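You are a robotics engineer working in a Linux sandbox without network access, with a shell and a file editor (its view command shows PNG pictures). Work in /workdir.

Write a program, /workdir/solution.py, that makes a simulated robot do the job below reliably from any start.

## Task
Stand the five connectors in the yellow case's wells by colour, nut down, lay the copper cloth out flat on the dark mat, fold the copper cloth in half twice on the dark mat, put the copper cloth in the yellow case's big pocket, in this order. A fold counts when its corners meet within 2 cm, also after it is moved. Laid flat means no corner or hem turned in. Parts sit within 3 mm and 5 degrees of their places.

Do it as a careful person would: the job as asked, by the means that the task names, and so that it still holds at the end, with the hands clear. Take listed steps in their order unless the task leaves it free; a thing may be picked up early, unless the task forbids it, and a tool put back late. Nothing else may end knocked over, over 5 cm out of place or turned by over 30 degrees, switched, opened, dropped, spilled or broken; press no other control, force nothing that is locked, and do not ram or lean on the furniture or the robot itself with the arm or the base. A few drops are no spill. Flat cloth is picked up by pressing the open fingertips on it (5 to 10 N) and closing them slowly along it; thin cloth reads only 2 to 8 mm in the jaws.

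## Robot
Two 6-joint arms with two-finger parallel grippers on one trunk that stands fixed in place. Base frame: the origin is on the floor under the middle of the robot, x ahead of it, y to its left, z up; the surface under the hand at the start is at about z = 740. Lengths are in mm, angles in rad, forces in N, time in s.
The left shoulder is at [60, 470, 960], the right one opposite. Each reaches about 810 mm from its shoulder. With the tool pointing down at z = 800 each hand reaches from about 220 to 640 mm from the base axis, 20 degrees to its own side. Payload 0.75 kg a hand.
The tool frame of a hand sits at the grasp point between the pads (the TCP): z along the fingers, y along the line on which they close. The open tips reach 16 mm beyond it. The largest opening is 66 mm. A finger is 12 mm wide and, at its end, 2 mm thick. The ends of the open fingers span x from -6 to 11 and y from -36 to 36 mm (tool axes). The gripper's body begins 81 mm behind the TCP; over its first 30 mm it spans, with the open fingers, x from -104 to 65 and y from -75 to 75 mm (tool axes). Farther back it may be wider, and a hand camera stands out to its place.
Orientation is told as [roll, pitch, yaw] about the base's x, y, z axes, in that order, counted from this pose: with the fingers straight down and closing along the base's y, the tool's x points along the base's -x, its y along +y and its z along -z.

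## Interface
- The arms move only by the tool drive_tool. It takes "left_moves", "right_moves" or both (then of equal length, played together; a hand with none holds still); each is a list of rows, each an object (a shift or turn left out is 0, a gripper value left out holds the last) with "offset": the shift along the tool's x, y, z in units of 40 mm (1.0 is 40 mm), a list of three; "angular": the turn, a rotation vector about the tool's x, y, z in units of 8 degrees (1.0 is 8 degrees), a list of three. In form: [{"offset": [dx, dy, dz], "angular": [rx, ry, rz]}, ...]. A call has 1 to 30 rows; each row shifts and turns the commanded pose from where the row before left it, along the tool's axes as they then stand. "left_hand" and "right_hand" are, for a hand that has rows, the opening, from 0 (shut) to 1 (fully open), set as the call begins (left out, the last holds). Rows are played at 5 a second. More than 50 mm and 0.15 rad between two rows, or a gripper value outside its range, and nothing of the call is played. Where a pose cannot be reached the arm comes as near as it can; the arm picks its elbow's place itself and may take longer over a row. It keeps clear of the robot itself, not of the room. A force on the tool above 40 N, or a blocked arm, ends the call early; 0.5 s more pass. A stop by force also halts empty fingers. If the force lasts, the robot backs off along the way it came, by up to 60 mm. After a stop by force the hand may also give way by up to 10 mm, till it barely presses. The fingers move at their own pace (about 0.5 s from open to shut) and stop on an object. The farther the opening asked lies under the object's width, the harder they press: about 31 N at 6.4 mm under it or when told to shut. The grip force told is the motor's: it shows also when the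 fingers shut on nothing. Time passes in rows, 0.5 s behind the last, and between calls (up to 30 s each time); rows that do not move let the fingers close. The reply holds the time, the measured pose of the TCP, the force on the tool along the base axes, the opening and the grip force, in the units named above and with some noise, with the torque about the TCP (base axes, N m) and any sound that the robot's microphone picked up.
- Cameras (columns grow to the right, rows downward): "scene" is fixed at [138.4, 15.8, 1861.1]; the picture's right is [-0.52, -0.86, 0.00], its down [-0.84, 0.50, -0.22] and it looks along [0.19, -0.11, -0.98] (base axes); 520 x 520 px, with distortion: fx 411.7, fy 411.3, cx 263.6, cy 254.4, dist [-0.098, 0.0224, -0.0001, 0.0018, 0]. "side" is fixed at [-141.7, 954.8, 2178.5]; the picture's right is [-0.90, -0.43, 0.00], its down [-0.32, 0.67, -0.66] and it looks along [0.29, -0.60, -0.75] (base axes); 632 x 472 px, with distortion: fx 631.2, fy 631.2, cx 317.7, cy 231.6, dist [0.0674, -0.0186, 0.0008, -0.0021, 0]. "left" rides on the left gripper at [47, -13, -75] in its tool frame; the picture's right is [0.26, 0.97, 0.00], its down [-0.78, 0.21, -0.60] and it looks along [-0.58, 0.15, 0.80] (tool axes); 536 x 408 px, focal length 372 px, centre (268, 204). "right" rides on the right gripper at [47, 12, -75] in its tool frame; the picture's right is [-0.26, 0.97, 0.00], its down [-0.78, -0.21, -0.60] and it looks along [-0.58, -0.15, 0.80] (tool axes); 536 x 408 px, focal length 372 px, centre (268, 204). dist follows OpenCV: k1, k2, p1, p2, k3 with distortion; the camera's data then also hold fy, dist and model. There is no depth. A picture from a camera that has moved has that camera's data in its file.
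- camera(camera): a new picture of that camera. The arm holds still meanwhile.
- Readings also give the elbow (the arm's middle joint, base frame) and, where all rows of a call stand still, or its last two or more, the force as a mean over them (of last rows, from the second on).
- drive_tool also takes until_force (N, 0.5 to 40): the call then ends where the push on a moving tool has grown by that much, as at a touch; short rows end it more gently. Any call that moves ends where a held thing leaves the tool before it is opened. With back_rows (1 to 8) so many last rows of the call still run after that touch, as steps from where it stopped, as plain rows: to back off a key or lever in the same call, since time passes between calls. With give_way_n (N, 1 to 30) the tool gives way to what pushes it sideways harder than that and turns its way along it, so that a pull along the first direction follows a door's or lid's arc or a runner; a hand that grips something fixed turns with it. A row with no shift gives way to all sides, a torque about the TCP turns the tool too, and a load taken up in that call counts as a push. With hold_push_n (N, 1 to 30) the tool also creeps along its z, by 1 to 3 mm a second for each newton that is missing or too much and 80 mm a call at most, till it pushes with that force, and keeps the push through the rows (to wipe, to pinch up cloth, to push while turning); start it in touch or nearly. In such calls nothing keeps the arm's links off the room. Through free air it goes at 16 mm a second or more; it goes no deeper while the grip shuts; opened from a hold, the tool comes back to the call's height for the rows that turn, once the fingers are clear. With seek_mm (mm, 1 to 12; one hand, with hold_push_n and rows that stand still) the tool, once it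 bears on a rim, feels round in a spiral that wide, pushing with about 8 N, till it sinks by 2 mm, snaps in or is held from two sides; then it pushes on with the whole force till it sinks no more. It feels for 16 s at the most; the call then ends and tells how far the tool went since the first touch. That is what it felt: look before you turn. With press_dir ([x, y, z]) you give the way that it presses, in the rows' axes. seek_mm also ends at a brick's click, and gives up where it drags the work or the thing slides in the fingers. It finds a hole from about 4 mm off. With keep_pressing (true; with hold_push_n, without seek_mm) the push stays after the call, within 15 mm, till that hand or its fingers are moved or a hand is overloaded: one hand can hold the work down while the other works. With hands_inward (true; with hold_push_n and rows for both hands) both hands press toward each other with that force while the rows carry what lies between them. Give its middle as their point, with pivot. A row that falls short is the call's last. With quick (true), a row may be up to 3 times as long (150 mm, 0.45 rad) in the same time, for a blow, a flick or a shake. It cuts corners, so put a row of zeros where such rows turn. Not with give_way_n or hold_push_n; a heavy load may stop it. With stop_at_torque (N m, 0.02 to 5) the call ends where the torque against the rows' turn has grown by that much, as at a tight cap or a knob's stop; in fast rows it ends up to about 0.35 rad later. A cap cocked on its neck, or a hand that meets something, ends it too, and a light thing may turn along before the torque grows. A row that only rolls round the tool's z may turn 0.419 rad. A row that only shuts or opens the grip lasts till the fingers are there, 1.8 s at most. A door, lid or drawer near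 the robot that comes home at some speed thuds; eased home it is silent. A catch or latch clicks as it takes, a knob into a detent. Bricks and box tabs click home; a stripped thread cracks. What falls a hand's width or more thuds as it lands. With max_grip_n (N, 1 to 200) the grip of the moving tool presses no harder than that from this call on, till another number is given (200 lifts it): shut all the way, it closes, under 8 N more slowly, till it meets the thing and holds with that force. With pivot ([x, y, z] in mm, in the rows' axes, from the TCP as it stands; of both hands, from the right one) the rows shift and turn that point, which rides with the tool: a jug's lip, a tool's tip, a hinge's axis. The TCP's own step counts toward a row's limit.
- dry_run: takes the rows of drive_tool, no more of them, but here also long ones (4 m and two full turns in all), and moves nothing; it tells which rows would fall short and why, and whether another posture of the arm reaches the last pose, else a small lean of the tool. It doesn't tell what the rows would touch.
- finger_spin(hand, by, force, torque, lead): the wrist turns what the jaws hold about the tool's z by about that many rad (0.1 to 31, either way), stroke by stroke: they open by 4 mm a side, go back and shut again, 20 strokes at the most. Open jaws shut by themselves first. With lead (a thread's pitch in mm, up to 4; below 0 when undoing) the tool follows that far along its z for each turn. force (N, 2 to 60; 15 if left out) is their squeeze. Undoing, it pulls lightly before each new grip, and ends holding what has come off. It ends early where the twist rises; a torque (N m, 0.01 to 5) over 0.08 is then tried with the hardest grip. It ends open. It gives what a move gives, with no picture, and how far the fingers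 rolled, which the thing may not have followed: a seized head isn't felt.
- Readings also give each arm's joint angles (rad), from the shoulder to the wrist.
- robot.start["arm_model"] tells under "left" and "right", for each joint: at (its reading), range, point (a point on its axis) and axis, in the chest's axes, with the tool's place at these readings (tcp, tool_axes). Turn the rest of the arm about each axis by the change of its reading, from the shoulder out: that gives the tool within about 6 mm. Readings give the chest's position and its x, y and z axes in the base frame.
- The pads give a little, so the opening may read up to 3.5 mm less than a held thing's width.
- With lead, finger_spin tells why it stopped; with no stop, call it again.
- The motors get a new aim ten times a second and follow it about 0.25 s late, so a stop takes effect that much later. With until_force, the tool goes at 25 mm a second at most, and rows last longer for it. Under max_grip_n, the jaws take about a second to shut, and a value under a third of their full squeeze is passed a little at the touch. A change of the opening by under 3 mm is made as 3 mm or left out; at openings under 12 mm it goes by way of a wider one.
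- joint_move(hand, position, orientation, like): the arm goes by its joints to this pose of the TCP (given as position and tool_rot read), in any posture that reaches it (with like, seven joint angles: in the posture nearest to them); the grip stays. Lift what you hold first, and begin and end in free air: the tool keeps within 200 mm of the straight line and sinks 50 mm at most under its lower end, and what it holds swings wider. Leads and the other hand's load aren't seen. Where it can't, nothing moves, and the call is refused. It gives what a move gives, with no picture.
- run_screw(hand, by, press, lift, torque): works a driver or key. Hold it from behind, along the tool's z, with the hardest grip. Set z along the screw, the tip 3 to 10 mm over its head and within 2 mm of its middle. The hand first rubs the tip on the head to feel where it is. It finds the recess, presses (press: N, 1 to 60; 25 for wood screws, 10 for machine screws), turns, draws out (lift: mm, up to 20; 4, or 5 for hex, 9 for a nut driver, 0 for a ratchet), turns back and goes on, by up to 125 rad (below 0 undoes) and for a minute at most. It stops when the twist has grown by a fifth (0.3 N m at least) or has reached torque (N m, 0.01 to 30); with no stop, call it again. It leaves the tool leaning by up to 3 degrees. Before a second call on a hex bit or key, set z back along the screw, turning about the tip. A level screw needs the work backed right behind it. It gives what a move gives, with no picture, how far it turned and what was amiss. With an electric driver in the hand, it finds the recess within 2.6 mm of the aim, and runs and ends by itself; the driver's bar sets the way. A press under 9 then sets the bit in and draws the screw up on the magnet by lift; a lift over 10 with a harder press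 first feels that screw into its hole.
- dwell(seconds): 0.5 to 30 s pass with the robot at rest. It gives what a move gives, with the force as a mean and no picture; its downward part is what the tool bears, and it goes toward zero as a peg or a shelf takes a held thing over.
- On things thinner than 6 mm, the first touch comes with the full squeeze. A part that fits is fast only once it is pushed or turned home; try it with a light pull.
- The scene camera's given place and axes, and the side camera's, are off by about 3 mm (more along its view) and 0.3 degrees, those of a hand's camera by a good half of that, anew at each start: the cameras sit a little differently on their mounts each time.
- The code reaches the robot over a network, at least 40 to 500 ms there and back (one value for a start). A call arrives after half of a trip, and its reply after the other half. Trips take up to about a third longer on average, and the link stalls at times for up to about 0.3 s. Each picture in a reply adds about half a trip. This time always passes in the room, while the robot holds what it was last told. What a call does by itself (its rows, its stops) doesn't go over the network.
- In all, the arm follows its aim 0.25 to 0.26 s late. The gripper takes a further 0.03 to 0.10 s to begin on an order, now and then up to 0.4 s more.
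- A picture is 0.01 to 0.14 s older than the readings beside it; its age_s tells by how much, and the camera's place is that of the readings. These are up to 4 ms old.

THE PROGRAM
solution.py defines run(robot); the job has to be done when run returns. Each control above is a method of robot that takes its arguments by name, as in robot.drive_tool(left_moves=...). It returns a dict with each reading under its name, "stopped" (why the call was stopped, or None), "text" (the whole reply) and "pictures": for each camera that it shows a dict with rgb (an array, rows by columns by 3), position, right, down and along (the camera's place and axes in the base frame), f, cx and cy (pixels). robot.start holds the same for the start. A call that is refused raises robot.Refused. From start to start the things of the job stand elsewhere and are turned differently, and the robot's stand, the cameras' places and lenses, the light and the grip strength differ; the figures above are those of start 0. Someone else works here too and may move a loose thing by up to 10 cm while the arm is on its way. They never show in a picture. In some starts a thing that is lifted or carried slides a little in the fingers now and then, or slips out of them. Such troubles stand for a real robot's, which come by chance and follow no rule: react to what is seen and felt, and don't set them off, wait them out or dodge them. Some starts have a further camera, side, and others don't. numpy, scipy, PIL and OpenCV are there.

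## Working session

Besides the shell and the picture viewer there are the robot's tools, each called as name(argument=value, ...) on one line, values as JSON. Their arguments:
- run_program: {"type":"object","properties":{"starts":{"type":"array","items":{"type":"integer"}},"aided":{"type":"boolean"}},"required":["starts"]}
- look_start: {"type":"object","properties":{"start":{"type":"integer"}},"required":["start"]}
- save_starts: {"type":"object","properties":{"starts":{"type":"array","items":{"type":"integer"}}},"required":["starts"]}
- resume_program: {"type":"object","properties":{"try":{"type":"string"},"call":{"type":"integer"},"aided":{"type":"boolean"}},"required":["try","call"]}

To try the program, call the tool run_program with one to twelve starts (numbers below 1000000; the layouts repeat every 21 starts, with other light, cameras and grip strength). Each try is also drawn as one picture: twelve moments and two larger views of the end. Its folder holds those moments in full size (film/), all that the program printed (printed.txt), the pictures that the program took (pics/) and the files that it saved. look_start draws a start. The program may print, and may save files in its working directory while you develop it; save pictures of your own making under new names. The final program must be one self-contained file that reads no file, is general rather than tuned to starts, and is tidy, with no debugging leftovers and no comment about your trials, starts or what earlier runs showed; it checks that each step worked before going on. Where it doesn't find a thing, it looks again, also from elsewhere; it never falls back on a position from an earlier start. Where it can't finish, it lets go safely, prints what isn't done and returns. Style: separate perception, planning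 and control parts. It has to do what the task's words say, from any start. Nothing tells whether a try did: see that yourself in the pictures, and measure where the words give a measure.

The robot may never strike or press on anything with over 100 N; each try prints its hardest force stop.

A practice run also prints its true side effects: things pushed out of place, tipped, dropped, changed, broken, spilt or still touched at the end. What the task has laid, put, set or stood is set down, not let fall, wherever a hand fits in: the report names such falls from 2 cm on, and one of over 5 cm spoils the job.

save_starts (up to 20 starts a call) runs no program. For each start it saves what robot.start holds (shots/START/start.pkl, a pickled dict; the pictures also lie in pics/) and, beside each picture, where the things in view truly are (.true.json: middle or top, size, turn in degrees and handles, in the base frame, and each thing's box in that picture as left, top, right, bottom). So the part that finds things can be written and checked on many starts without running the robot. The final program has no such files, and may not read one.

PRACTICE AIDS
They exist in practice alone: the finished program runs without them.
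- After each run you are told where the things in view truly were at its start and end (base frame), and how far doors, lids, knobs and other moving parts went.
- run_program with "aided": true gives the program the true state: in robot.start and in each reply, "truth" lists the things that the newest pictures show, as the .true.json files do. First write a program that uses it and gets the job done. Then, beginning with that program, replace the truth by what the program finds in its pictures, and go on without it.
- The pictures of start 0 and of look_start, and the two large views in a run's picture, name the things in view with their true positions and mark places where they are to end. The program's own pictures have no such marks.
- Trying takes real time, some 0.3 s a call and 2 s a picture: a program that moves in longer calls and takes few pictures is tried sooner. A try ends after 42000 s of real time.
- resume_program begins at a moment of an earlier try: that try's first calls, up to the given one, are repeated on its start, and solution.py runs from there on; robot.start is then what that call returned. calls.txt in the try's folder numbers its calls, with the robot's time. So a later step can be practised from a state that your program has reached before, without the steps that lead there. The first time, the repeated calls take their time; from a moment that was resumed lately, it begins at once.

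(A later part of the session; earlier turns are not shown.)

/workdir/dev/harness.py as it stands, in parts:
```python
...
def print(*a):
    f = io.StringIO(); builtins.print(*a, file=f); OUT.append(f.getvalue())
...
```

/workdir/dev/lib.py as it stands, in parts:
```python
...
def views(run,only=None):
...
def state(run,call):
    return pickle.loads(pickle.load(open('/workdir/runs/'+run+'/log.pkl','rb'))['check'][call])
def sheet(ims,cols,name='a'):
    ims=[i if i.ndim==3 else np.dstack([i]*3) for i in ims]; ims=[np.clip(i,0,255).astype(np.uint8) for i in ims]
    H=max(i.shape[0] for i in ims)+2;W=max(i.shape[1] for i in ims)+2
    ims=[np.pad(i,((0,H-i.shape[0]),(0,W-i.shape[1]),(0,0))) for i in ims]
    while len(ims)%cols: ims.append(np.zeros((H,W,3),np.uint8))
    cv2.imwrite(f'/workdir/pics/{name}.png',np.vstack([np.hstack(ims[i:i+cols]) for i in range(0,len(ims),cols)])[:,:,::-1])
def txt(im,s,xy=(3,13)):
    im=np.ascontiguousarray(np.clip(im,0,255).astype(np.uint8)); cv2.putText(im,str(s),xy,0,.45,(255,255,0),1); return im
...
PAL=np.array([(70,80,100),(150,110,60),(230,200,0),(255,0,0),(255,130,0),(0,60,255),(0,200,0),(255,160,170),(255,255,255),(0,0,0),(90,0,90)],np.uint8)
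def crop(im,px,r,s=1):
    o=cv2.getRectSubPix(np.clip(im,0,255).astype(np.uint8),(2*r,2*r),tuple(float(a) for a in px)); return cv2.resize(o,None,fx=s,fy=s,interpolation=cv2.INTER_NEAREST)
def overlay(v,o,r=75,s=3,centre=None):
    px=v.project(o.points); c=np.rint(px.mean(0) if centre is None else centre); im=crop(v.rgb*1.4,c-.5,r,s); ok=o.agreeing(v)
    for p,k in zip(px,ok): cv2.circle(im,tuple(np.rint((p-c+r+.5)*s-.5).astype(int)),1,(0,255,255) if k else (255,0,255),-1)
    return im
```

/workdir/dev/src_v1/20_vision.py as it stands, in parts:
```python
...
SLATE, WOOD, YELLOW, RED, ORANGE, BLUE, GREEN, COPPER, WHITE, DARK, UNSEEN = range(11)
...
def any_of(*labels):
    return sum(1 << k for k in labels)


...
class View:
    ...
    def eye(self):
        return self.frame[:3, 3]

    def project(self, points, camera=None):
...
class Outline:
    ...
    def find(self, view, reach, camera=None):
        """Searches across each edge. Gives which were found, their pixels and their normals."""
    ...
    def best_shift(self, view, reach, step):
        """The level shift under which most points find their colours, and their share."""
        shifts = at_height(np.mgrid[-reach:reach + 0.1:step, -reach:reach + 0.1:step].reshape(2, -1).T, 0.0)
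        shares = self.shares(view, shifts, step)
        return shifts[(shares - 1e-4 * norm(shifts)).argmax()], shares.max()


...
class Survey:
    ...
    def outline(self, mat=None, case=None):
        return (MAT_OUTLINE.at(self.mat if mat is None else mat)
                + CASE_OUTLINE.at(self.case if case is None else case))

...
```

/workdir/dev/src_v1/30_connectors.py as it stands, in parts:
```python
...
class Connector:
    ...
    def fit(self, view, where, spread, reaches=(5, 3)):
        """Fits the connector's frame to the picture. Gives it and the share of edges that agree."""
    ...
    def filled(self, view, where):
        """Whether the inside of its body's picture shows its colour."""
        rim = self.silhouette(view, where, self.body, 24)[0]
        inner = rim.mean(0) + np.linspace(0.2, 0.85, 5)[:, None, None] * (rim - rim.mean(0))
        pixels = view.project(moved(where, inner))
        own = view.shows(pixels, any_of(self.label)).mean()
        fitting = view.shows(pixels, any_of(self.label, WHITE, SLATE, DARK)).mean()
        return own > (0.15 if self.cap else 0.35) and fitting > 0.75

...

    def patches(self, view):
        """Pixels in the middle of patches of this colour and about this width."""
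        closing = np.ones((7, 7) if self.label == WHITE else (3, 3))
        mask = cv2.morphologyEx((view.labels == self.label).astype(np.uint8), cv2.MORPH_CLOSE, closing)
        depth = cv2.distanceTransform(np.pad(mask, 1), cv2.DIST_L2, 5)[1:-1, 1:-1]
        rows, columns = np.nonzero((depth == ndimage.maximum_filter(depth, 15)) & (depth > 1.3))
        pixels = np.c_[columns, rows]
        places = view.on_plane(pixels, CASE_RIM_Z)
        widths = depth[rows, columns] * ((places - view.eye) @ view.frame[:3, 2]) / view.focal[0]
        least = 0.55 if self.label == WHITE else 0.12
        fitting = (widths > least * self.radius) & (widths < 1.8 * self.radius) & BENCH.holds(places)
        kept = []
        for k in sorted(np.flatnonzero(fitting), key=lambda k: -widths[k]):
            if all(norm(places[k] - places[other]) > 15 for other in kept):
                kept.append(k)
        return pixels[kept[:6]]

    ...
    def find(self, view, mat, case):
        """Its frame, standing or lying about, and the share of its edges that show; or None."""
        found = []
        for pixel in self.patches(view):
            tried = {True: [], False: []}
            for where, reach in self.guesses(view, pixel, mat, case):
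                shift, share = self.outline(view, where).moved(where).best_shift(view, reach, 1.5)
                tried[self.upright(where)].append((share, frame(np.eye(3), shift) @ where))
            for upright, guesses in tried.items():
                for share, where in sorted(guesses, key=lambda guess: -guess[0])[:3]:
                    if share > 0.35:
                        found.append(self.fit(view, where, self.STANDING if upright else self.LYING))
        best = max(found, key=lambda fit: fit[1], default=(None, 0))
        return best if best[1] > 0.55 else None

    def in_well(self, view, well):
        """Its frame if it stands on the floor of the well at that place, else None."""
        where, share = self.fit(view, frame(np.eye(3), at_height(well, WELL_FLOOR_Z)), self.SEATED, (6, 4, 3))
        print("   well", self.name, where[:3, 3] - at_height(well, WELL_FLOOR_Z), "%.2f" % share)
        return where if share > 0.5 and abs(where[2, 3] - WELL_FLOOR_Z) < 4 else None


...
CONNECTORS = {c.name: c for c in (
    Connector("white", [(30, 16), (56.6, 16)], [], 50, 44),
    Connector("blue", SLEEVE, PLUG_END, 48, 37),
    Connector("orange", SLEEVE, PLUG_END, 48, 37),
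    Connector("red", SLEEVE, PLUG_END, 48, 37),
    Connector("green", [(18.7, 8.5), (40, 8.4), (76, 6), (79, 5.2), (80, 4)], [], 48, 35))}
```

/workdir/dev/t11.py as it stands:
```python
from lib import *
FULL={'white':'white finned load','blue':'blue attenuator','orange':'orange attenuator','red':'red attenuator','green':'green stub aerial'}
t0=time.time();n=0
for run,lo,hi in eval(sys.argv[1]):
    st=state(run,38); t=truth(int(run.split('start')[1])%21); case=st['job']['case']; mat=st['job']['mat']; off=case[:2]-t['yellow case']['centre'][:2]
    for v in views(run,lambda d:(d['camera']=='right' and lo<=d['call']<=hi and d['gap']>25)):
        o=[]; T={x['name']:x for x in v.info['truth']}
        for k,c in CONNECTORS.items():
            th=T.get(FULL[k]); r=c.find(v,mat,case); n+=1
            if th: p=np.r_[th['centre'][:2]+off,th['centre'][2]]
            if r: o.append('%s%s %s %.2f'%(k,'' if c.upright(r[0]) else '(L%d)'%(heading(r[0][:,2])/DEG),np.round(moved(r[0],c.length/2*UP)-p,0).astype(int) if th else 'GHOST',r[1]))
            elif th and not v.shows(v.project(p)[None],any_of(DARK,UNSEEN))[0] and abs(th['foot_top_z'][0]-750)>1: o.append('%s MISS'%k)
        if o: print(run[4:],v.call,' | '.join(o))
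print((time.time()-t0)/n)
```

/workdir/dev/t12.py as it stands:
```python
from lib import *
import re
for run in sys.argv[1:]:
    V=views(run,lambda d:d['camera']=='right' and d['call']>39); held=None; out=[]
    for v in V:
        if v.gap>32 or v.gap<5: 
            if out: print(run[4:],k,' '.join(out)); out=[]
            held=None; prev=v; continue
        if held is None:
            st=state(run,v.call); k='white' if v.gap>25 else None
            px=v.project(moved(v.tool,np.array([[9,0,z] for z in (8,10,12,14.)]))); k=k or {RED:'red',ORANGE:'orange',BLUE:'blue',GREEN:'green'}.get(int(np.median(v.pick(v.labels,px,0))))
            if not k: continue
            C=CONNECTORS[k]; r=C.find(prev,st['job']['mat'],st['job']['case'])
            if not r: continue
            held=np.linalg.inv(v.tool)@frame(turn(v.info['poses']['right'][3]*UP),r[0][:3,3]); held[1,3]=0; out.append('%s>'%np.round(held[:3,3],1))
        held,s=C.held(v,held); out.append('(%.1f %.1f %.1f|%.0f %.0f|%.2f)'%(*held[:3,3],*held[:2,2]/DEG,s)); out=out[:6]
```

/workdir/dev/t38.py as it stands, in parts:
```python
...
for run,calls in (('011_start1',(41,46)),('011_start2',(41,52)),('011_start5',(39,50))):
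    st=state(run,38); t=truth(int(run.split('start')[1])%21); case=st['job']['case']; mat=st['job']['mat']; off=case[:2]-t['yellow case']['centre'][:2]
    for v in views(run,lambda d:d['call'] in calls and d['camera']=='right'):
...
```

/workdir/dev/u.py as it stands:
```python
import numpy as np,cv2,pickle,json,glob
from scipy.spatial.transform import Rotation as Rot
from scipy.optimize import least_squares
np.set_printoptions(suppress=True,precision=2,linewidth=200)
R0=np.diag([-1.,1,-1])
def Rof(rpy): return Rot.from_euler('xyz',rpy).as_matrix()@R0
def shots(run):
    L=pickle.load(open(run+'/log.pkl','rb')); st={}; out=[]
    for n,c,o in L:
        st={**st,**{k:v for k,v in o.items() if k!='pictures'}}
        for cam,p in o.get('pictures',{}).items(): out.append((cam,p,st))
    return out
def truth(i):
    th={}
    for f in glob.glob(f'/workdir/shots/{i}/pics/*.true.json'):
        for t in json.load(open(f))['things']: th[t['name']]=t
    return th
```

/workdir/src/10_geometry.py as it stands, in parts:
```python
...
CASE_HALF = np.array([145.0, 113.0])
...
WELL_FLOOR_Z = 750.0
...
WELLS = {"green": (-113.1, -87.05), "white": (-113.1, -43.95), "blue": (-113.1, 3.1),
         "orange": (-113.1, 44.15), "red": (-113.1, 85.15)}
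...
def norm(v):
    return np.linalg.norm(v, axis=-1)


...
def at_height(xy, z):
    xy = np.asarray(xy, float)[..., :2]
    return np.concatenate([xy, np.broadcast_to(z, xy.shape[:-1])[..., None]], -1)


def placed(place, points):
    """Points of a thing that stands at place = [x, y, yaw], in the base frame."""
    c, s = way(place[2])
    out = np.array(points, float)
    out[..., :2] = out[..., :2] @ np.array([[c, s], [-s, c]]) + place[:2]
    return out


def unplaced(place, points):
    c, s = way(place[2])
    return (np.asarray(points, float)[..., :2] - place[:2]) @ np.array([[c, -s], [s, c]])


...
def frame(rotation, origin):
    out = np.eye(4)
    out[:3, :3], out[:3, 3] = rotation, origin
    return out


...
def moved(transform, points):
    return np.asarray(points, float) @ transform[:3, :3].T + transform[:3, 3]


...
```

View /workdir/pics/a.png

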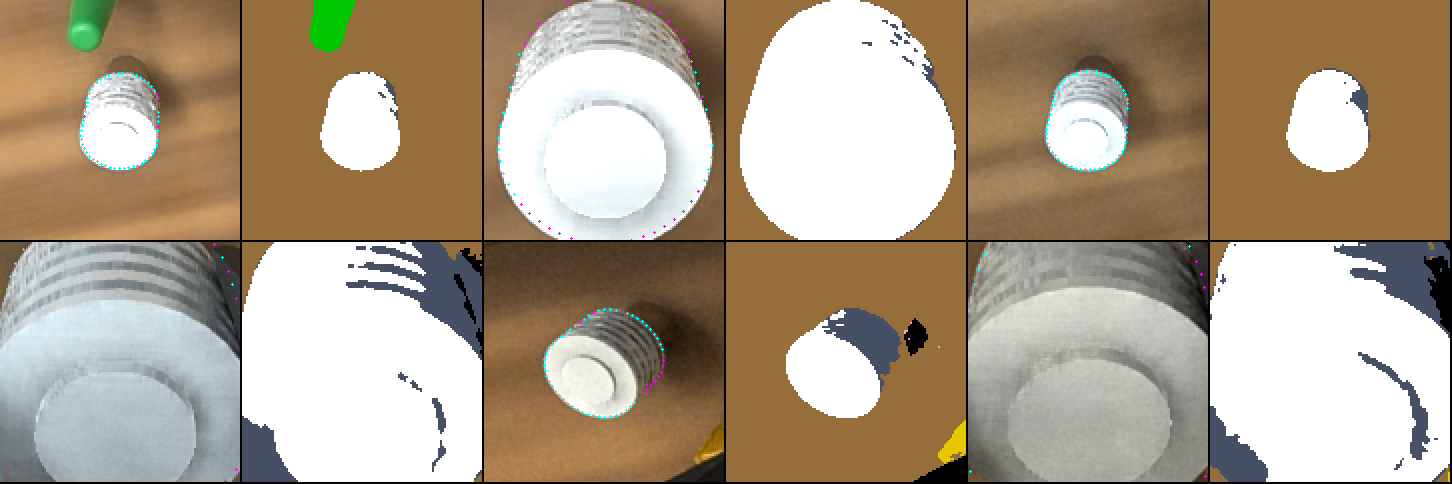

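```bash
cd /workdir; sed -i 's/return sum(1 << k for k in labels)/return sum(1 << k for k in set(labels))/' src/20_vision.py; cd dev; python3 t11.py "[('011_start%d'%s,38,400) for s in (0,1,2,3,5,10)]" > /tmp/t11.txt; wc -l /tmp/t11.txt; grep -c MISS /tmp/t11.txt; grep -E "MISS|GHOST|\(L" /tmp/t11.txt | cut -c1-170 | head -70
```

```text
144 /tmp/t11.txt
41
start0 39 white [ 0 -1 -1] 0.82 | blue [ 0 -1  0] 0.69 | orange MISS | red MISS | green [ 0 -1  0] 0.92
start0 54 white MISS | red [ 2 -2  0] 0.95
start0 58 white MISS
start0 70 red MISS
start0 72 white [-15  11  22] 0.77 | blue [ 0 -1  0] 0.76 | orange [ 0 -1  0] 0.82 | red MISS | green [ 0 -1  0] 0.97
start0 104 white [-16  11  22] 0.77 | blue(L18) [-1 -1 -1] 0.70 | orange MISS | red MISS | green [ 0 -1  0] 0.93
start0 108 red MISS
start0 112 white [-9 -3 22] 0.73 | blue(L15) [ 0  0 -1] 0.73 | green [ 0 -1  0] 0.98
start0 114 blue(L19) [-1 -1 -1] 0.73 | green [ 0 -1  0] 0.88
start0 124 orange MISS | green [ 0 -1  0] 0.90
start0 165 white [-15  11  22] 0.75 | blue(L18) [ 0 -1 -1] 0.70 | orange(L0) [ 219 -159  -28] 0.55 | red(L160) [ 1 -1  0] 0.88 | green [ 0 -1  0] 0.92
start0 167 red(L161) [ 1 -1 -1] 0.86
start0 171 white [-7  5 22] 0.68 | red(L162) [ 2 -2  0] 0.72
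start0 173 white [-9 -3 22] 0.72 | blue(L16) [-1  0 -1] 0.69 | green [ 0 -1  0] 1.00
start0 175 blue(L19) [-1 -1 -1] 0.71 | orange [-14   2  23] 0.57 | green [ 0 -1  0] 0.93
start0 177 red MISS
start0 185 blue(L-159) [15  5  0] 0.65 | green [ 0 -1  0] 0.97
start0 188 blue(L19) [-1 -1  0] 0.57 | green [ 0 -1  0] 0.95
start1 54 white MISS | green [0 0 0] 0.67
start1 58 white MISS | red MISS
start1 62 white MISS
start1 70 red [ 0 -1  0] 0.67 | green MISS
start1 75 blue [ 0 -1  0] 0.88 | orange MISS
start2 54 white MISS
start2 58 white MISS
start2 62 white MISS
start2 99 red MISS | green MISS
start2 222 white [-15  11  22] 0.82 | blue [-13   5  23] 0.58 | orange [-13   1  23] 0.63 | red MISS | green [-1  0  0] 1.00
start2 230 white [-9 -3 22] 0.75 | red MISS | green [-1 -1  0] 0.73
start2 232 red(L19) [-1 -1  0] 0.71 | green [-1 -1  0] 1.00
start2 240 red(L20) [-1 -1 -1] 0.68
start2 242 red(L19) [-1 -1  0] 0.69 | green [-1 -1  0] 1.00
start2 245 red(L19) [-1 -1  0] 0.65 | green [-1 -1  0] 1.00
start2 269 red MISS
start3 41 white [ 0 -1 -1] 0.95 | orange MISS | red [1 0 0] 0.89
start3 54 white MISS
start3 58 white MISS
start3 62 white MISS
start3 69 red MISS
start3 238 white [-16  11  22] 0.80 | blue [-13   4  23] 0.56 | orange [-12   1  23] 0.57 | red(L-57) [ 0 -1  0] 0.58 | green [0 0 0] 0.98
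start3 246 white [-10  -2  22] 0.75 | orange [-8 -9 23] 0.61 | red MISS | green [ 0 -1  0] 0.75
start3 248 red MISS | green [0 0 0] 0.97
start3 256 orange [-8 10 23] 0.62 | red(L-55) [-1  1  0] 0.76
start3 258 red MISS | green [0 0 0] 1.00
start3 284 red(L-56) [0 0 0] 0.69
start5 44 white [ 0  0 -1] 0.98 | orange MISS
start5 52 white MISS
start5 56 white MISS
start5 60 white MISS
start5 80 white [-8  5 22] 0.78 | orange MISS
start5 82 white [-10  -3  22] 0.77 | blue MISS | red [0 0 0] 0.95 | green [-1  0  0] 0.73
start5 121 red [0 0 0] 0.58 | green MISS
start10 39 white MISS | blue [-1 -1  0] 0.86 | red [ 0 -1  0] 0.96 | green [ 0 -1  0] 0.97
start10 52 white [ 1  0 -1] 0.87 | orange MISS
start10 54 white MISS
start10 58 white MISS
start10 72 blue [-1 -1  0] 0.93 | green MISS
```

```bash
cd /workdir/dev; cat > t39.py <<'E'
from lib import *
FULL={'white':'white finned load','blue':'blue attenuator','orange':'orange attenuator','red':'red attenuator','green':'green stub aerial'}
ims=[]
for s,c,k in eval(sys.argv[1]):
    run='011_start%d'%s
    st=state(run,38); t=truth(s%21); case=st['job']['case']; mat=st['job']['mat']; off=case[:2]-t['yellow case']['centre'][:2]
    v=views(run,lambda d:d['call']==c)[0]; th=[x for x in v.info['truth'] if x['name']==FULL[k]][0]; C=CONNECTORS[k]
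    p=np.r_[th['centre'][:2]+off,th['centre'][2]]; px=v.project(p); P=C.patches(v); r=C.find(v,mat,case)
    w=frame(np.eye(3),np.r_[p[:2],740]); o=C.outline(v,w).moved(w)
    print(s,c,k,p.round(),'px',px.round(),'patch',norm(P-px).round(),'sh %.2f'%o.best_shift(v,3,1.5)[1],C.filled(v,w),'%.2f'%C.fit(v,w,C.STANDING)[1],r and r[1])
    ims+=[txt(overlay(v,o,50,2,px),'%d %d %s'%(s,c,k)),crop(PAL[v.labels],np.rint(px)-.5,50,2)]
sheet(ims,8)
E
python3 t39.py "[(0,39,'orange'),(0,39,'red'),(0,72,'red'),(0,108,'red'),(1,70,'green'),(1,75,'orange'),(2,222,'red'),(2,230,'red'),(2,269,'red'),(3,41,'orange'),(3,246,'red'),(3,248,'red'),(5,44,'orange'),(5,82,'blue'),(10,39,'white'),(10,52,'orange')]"
```

```text
0 39 orange [ 226. -409.  768.] px [163.  48.] patch [220. 240. 250. 271. 203. 288.] sh 0.85 True 0.84 None
0 39 red [ 317. -580.  768.] px [ 35. 197.] patch [  4. 338. 316. 304. 325.] sh 0.44 True 0.39 None
0 72 red [ 317. -580.  768.] px [ 39. 199.] patch [  6. 319. 301. 336.] sh 0.40 True 0.37 None
0 108 red [ 317. -580.  768.] px [233.  23.] patch [7.] sh 0.88 True 0.00 None
1 70 green [ 292. -559.  780.] px [ 12. 188.] patch [  5. 183. 224. 218. 167. 200.] sh 0.48 False 0.00 None
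1 75 orange [ 253. -359.  768.] px [24. 29.] patch [ 15. 170. 162.] sh 0.41 False 0.00 None
2 222 red [ 305. -247.  750.] px [385.  89.] patch [ 9. 56. 81. 48. 74.] sh 0.34 True 0.33 None
2 230 red [ 305. -247.  750.] px [360. 171.] patch [14. 44. 27. 59. 49.] sh 0.34 True 0.28 None
2 269 red [ 305. -247.  750.] px [338. 316.] patch [11. 51.] sh 0.00 False 0.00 None
3 41 orange [ 294. -510.  768.] px [323.   9.] patch [214. 321.  10. 190. 223.] sh 0.63 False 0.00 None
3 246 red [ 384. -358.  782.] px [297. 169.] patch [ 7. 37. 17.] sh 0.33 True 0.25 None
3 248 red [ 384. -358.  782.] px [140. 136.] patch [11. 46. 45. 23.] sh 0.35 True 0.21 None
5 44 orange [ 255. -409.  768.] px [518.  46.] patch [17.] sh 0.43 False 0.00 None
5 82 blue [ 237. -274.  768.] px [406. 112.] patch [138. 168. 174.] sh 0.04 False 0.00 None
10 39 white [ 297. -591.  769.] px [ 14. 184.] patch [167. 375.] sh 0.33 False 0.00 None
10 52 orange [ 314. -527.  768.] px [500.  17.] patch [28.] sh 0.41 False 0.00 None
```

View /workdir/pics/a.png

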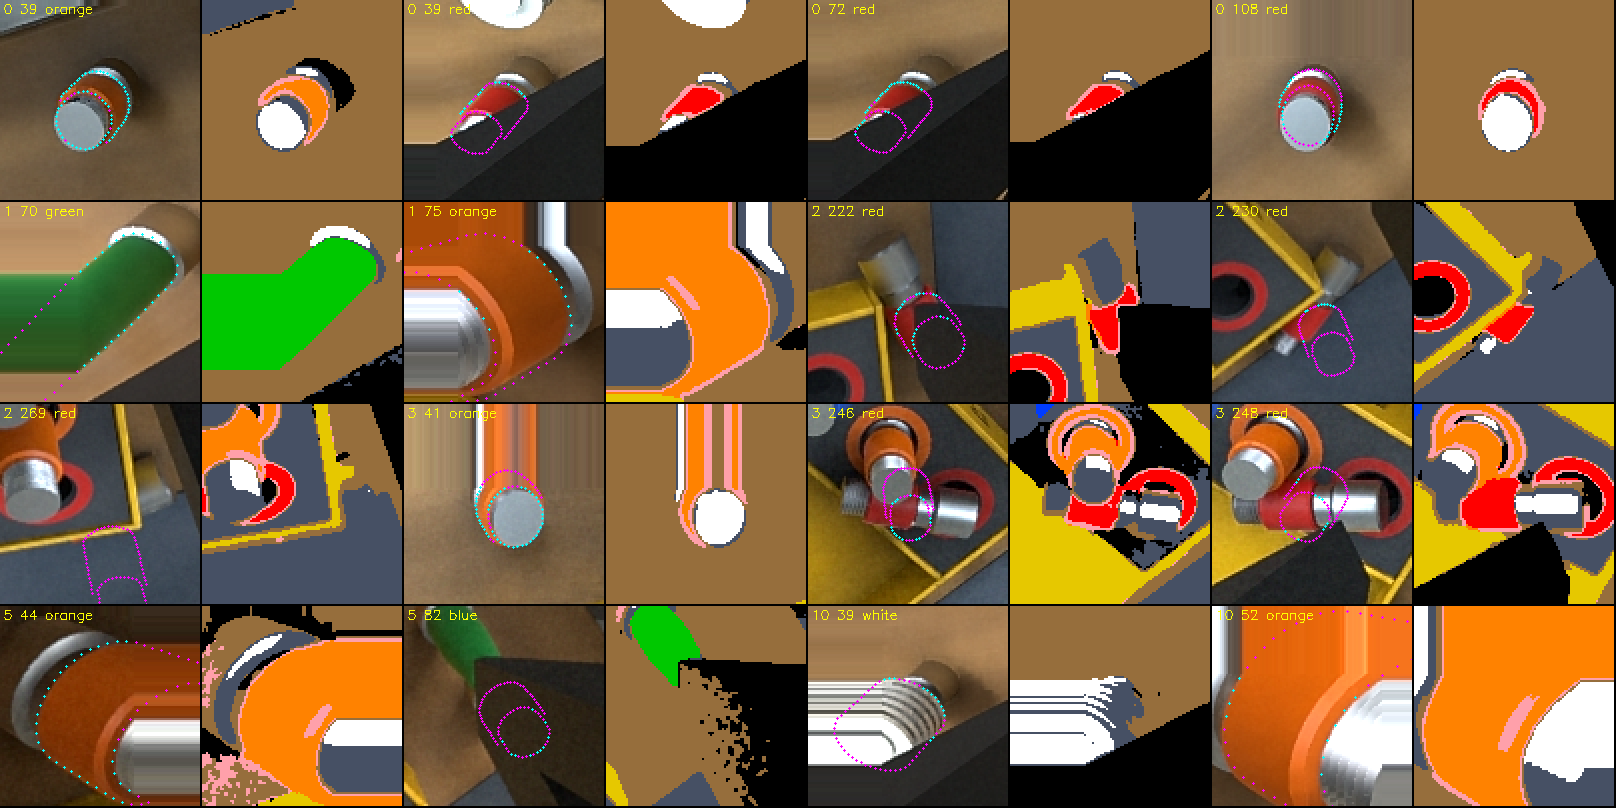

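```bash
cd /workdir; python3 - <<'E'
p='src/30_connectors.py'; s=open(p).read()
s=s.replace("own > (0.15 if self.cap else 0.35)","own > (0.07 if self.cap else 0.35)")
s=s.replace('''    def patches(self, view):
        """Pixels in the middle of patches of this colour and about this width."""''','''    def patches(self, view, case):
        """Pixels in the middle of patches of this colour and about this width, those off the case first."""''')
s=s.replace('''        kept = []
        for k in sorted(np.flatnonzero(fitting), key=lambda k: -widths[k]):''','''        on_case, kept = (np.abs(unplaced(case, places)) < CASE_HALF).all(1), []
        for k in sorted(np.flatnonzero(fitting), key=lambda k: (on_case[k] and self.label == ORANGE, -widths[k])):''')
s=s.replace("kept[:6]","kept[:8]").replace("self.patches(view):","self.patches(view, case):")
s=s.replace('''        print("   well", self.name, where[:3, 3] - at_height(well, WELL_FLOOR_Z), "%.2f" % share)
''','')
open(p,'w').write(s)
E
cd dev; python3 t12.py 011_start0 011_start1 011_start2 011_start3 011_start5 011_start10 | cut -c1-200; grep -E "mouth|in \[|depth" ../runs/011_start3/log.txt ../runs/011_start3/printed.txt 2>/dev/null | cut -d: -f2 | head -40
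```

```text
start0 white [-0.3  0.  48.7]> (5.1 0.8 49.0|-8 -0|0.72) (5.0 1.0 51.1|-8 -0|0.80) (1.4 0.7 51.5|-2 -0|0.78) (1.6 1.1 51.2|-2 -0|0.80)
start0 blue [ 1.2  0.  56.7]> (0.9 0.4 57.4|-1 1|0.54)
start0 orange [-1.9  0.  63. ]> (-1.7 0.7 63.6|-1 1|0.68) (-1.6 0.6 64.2|-1 1|0.63) (-1.0 0.7 64.0|-1 0|0.59) (-0.9 0.8 64.3|-1 0|0.56)
start0 red [ 0.4  0.  47.1]> (0.9 0.5 47.2|-1 0|0.91)
start1 white [ 2.1  0.  50. ]> (8.6 -0.7 48.1|-9 0|0.37) (5.5 -1.7 50.2|-5 0|0.75) (3.6 -1.5 49.9|-2 0|0.90) (2.8 -1.3 49.7|-1 -0|0.83)
start1 blue [-0.5  0.  49.8]> (-0.7 -1.0 50.7|-1 -0|0.82) (0.3 -0.5 50.8|-1 -1|0.59) (0.8 -0.4 52.2|-3 -0|0.59) (0.7 -0.3 52.5|-4 -1|0.59) (-1.3 -0.3 54.6|-1 -1|0.00)
start1 orange [-0.   0.  48.5]> (0.8 -1.6 49.2|-2 -0|0.83) (2.1 -0.8 51.4|-5 -0|0.72) (0.7 -0.5 50.5|-2 -0|0.72) (1.2 -0.5 50.2|-2 -0|0.70) (0.9 -0.1 49.7|-1 -0|0.70)
start1 red [-0.5  0.  47.6]> (-0.2 -1.2 47.8|-1 -0|0.83) (1.1 -0.2 48.9|-1 -0|0.73) (1.3 -0.3 48.4|-1 -0|0.70) (1.4 -0.2 48.6|-1 -0|0.78) (1.7 -0.1 57.6|-1 -0|0.00)
start2 white [-0.9  0.  49.7]> (-7.8 0.9 54.3|9 -0|0.50) (1.0 1.9 49.1|-2 -0|0.88) (-0.7 1.5 48.9|0 -0|0.88) (-0.5 2.0 49.0|-0 -0|0.82)
start2 blue [ 0.3  0.  47.7]> (0.9 -0.6 48.5|-1 -0|0.81) (-0.8 -1.2 48.2|1 -0|0.56) (1.4 -1.1 48.7|-2 -0|0.67) (1.2 -0.9 49.4|-2 -0|0.72) (1.1 -0.9 46.9|-2 -0|0.00)
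start2 orange [-0.2  0.  47.7]> (0.3 0.8 47.7|-1 0|0.84) (-0.6 -1.3 47.7|-1 0|0.73) (-0.2 -1.2 48.0|-1 0|0.71) (-0.1 -1.4 48.0|-1 1|0.74) (-0.1 -1.5 52.0|-1 1|0.00)
start2 red [ 0.5  0.  47.2]> (2.2 0.7 47.6|-3 -0|0.80) (-7.8 -0.9 45.9|9 0|0.49) (-0.2 -1.1 48.1|-1 0|0.66) (0.4 -1.4 48.5|-1 0|0.65) (0.3 -1.0 48.3|-1 0|0.68)
start3 white [-1.   0.  48.4]> (-0.7 1.5 48.0|-0 0|0.90) (-0.2 1.2 48.0|-0 1|0.93) (-1.7 1.1 48.3|1 1|0.88) (-1.1 1.3 48.3|1 1|0.83)
start3 blue [ 0.8  0.  48.6]> (2.5 1.1 49.8|-2 -0|0.87) (3.0 0.8 44.4|-2 -0|0.28) (-2.6 0.1 42.7|6 0|0.34) (-2.0 -0.2 45.4|6 0|0.36) (-1.9 -0.3 51.4|6 0|0.00)
start3 orange [-0.4  0.  47.5]> (-0.1 1.0 48.1|-1 0|0.83) (1.9 0.6 49.0|-1 1|0.73) (1.2 0.7 47.9|0 1|0.63) (1.7 0.3 48.0|-1 1|0.70) (2.2 0.4 48.1|-1 1|0.73)
start3 red [ 0.6  0.  48.8]> (1.0 0.9 48.6|-1 0|0.84) (0.5 -1.3 48.4|-1 1|0.67) (-1.3 -1.4 48.4|1 1|0.59) (1.3 -1.5 48.8|-2 1|0.68) (0.0 -1.7 48.3|-0 1|0.66)
start5 white [ 0.5  0.  49.2]> (2.1 0.9 50.1|-3 -0|0.88) (2.0 0.7 49.8|-2 -0|0.90) (1.6 0.7 49.8|-2 -0|0.87) (0.1 0.7 49.9|0 0|0.83)
start5 blue [ 0.1  0.  47.3]> (1.4 0.8 48.6|-3 0|0.73) (0.8 0.7 49.0|-2 0|0.72) (0.8 0.7 48.8|-2 0|0.72) (0.7 1.0 48.3|-1 -0|0.78) (0.7 1.0 48.8|-1 -0|0.00)
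start5 orange [ 0.8  0.  48.4]> (2.8 1.1 49.2|-3 0|0.81) (2.3 0.7 49.8|-5 0|0.65) (-0.5 0.6 49.3|-2 0|0.80) (-0.7 0.3 49.5|-1 1|0.79) (-0.4 0.4 48.8|-2 0|0.77)
start5 red [-1.   0.  47.4]> (-0.0 1.0 49.1|-2 -0|0.76) (-0.1 0.8 49.2|-2 -0|0.67) (-0.2 0.8 49.1|-2 -0|0.72) (-0.7 1.1 48.6|-1 -0|0.72) (-0.5 1.0 60.6|-1 -0|0.00)
start10 white [ 0.7  0.  50.3]> (2.1 1.1 50.8|-2 -0|0.88) (1.8 1.3 50.9|-2 -0|0.87) (1.9 1.1 51.5|-2 -0|0.85) (2.0 1.4 51.3|-2 -0|0.83)
start10 blue [-0.3  0.  46.7]> (1.1 1.3 47.0|-3 0|0.77) (-3.4 0.5 46.4|2 0|0.48) (-0.9 0.2 47.7|-1 0|0.63) (-1.1 0.6 47.6|-1 0|0.75) (-1.2 0.7 45.1|-1 0|0.00)
start10 orange [-0.3  0.  47.7]> (-0.1 0.7 48.7|-2 0|0.84) (-4.3 0.3 46.2|2 1|0.56) (-3.6 -0.1 47.8|0 1|0.73) (-3.4 0.3 48.3|-1 0|0.76) (-3.4 0.2 52.3|-1 0|0.00)
start10 red [ 0.5  0.  47.5]> (1.0 -0.1 48.1|-1 0|0.74) (1.3 -0.3 48.6|-1 1|0.72) (1.2 -0.2 48.5|-1 1|0.70) (1.0 -0.4 48.4|-1 1|0.73) (1.5 -0.4 58.4|-1 1|0.00)
  mouth [-1.06  0.35  3.67] [ 0.13  0.1  -0.26]
  in [-1.15  0.97 -3.27] [0.5 0.1 1.3]
   push depth 12.6 [0.3 1.  0.7]
   push depth 23.3 [ 1.  -0.5  0.6]
   push depth 23.4 [-0.1  1.5  7.6]
  mouth [-0.27 -0.71  3.34] [ 0.04 -1.05  0.74]
  in [ 0.28 -2.47 -2.98] [ 0.9  0.1 -0.4]
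   push depth 9.8 [-0.2  0.2  1.6]
   push depth 20.4 [0.6 1.1 0.6]
   push depth 23.8 [-1.1  0.2 12.1]
   push depth 23.7 [1.3 0.5 2. ]
  mouth [1.66 1.56 4.72] [ 0.26 -1.16 -2.57]
  in [ 4.56  2.31 -0.96] [0.5 0.3 0.8]
   push depth 3.0 [-1.4  0.4 11.3]
   push depth 3.0 [0.5 1.4 1.9]
   push depth 3.0 [-1.5  1.2  7.6]
  mouth [-0.29  0.59  3.68] [ 0.4  -0.05  0.26]
  in [-1.02 -0.07 -3.31] [ 1.8  0.4 -0.1]
   push depth 9.5 [ 0.5 -0.1  0.5]
   push depth 20.2 [0.6 1.7 0.6]
   push depth 25.2 [-2.8  0.4 14.4]
   push depth 25.2 [1.2 2.4 1.3]
  mouth [ 0.55 -0.79  3.5 ] [-0.2   0.11 -0.07]
  in [ 0.47 -1.09 -2.66] [-1.   0.   3.8]
   push depth 4.0 [-1.  -0.1  6.4]
   push depth 4.2 [-1.6  0.5  4.2]
   push depth 4.4 [-2.   0.4  4.5]
  mouth [-0.12  3.5  -5.4 ] [-0.05  6.07 -3.89]
  in [-6.21  1.44 -6.07] [-2.1 -0.2 -0.6]
   push depth 9.8 [-2.9 -0.3  8.7]
   push depth 9.8 [-1.5 -0.1  4.3]
   push depth 9.8 [-0.4 -0.7  6. ]
  mouth [1.93 3.19 6.75] [-0.59  0.62 -7.72]
  in [ 0.37  3.3  -3.64] [ 1.1  0.4 -0.1]
   push depth 9.3 [-1.1 -1.7 10.4]
   push depth 9.3 [1.6 0.5 2.1]
   push depth 9.4 [0.5 0.1 7.2]
  mouth [0.54 0.15 2.65] [-0.39 -0.18 -2.04]
  in [-1.12  2.55 -3.49] [0.9 1.5 0.5]
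   push depth 10.7 [ 0.6 -1.9  9.7]
```

```bash
cd /workdir; ls runs/011_start0 runs/051_start15; grep -il -E "fall|fell|drop" -r runs/011_start0 runs/051_start15 --include=*.txt --include=*.json | head; grep -E "stopped|SETBACK" runs/011_start0/printed.txt | head; cat runs/051_start*/log.txt | grep -c "left the tool"; grep -l "left the tool" runs/*/log.txt runs/*/printed.txt | tr '\n' ' '; cd dev; python3 - <<'E'
from lib import *
FULL={'white':'white finned load','blue':'blue attenuator','orange':'orange attenuator','red':'red attenuator','green':'green stub aerial'}
res={k:([],[]) for k in FULL}
for s in (0,1,2,3,5,10):
    run='011_start%d'%s
    for v in views(run,lambda d:d['camera']=='right' and d['call']>38 and d['gap']>31):
        case=state(run,v.call)['job']['case']; T={x['name']:x for x in v.info['truth']}
        for k,c in CONNECTORS.items():
            w=placed(case,WELLS[k]); px=v.project(at_height(w,790))
            if not (30<px[0]<506 and 30<px[1]<378): continue
            th=T.get(FULL[k]); seated=bool(th and abs(th['foot_top_z'][0]-750)<1.5 and norm(th['centre'][:2]-w)<10)
            where,sh=c.fit(v,frame(np.eye(3),at_height(w,WELL_FLOOR_Z)),c.SEATED,(6,4,3))
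            res[k][seated].append((round(sh*100),round(where[2,3]-750)))
for k,(a,b) in res.items(): print(k,'empty',len(a),sorted(a)[-4:],'seated',str(sorted(b)).replace(' ',''))
E
```

```text
runs/011_start0:
calls.txt
film
film.png
log.pkl
log.txt
pics
printed.txt
solution.py

runs/051_start15:
calls.txt
film
film.png
log.pkl
log.txt
pics
printed.txt
solution.py
0
runs/008_start5/log.txt runs/011_start0/log.txt runs/012_start1/log.txt runs/014_start1/log.txt runs/018_start1/log.txt runs/024_start5/log.txt runs/036_start0/log.txt runs/036_start10/log.txt runs/036_start2/log.txt runs/036_start5/log.txt runs/036_start9/log.txt runs/037_start7/log.txt runs/041_start11/log.txt runs/046_start7/log.txt runs/047_start11/log.txt white empty 12 [(0, 0), (0, 0), (0, 0), (0, 0)] seated [(0,0),(0,0),(0,0),(0,0),(0,0),(0,0),(0,0),(0,0),(0,0),(0,0),(0,0),(0,0),(0,0),(0,0),(0,0),(0,0),(38,0),(48,0),(50,0),(58,-1),(58,0),(60,-1),(60,0),(60,0),(60,0),(62,-1),(62,0),(62,0),(63,0),(65,-1),(65,-1),(65,0),(65,0),(67,-1),(67,-1),(67,0),(67,0),(67,1),(68,-2),(68,-1),(68,-1),(70,0),(70,1),(72,-1),(72,0),(72,0),(72,0),(72,0),(72,0),(72,0),(72,0),(73,0),(73,1),(78,0),(85,-1),(85,0)]
blue empty 40 [(21, 2), (21, 2), (22, 0), (22, 2)] seated [(0,0),(0,0),(0,0),(0,0),(0,0),(16,-4),(36,0),(39,0),(46,0),(50,1),(51,0),(55,2),(61,0),(65,1),(69,0),(70,1),(71,1),(72,0),(72,1),(72,1),(73,-1),(76,-1),(76,-1),(76,1),(78,1),(78,1),(79,0),(80,-1),(81,0),(82,1),(83,0),(83,1),(84,2),(87,1),(88,1)]
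orange empty 37 [(15, -3), (15, -1), (17, 1), (18, -2)] seated [(0,0),(0,0),(0,0),(0,0),(0,0),(0,0),(17,0),(65,1),(69,1),(69,1),(69,1),(70,1),(70,1),(71,1),(72,1),(75,1),(77,0),(78,0),(79,-1),(79,0),(79,0),(80,0),(80,0),(80,1),(81,0),(81,1),(82,1),(83,1),(85,-1),(85,0),(85,1),(87,0),(87,1),(93,0)]
red empty 66 [(22, 2), (24, 1), (25, 5), (27, -4)] seated [(0,0),(83,1),(84,1),(84,1),(84,1),(84,1),(85,1)]
green empty 57 [(0, 0), (0, 0), (0, 0), (0, 0)] seated []
```

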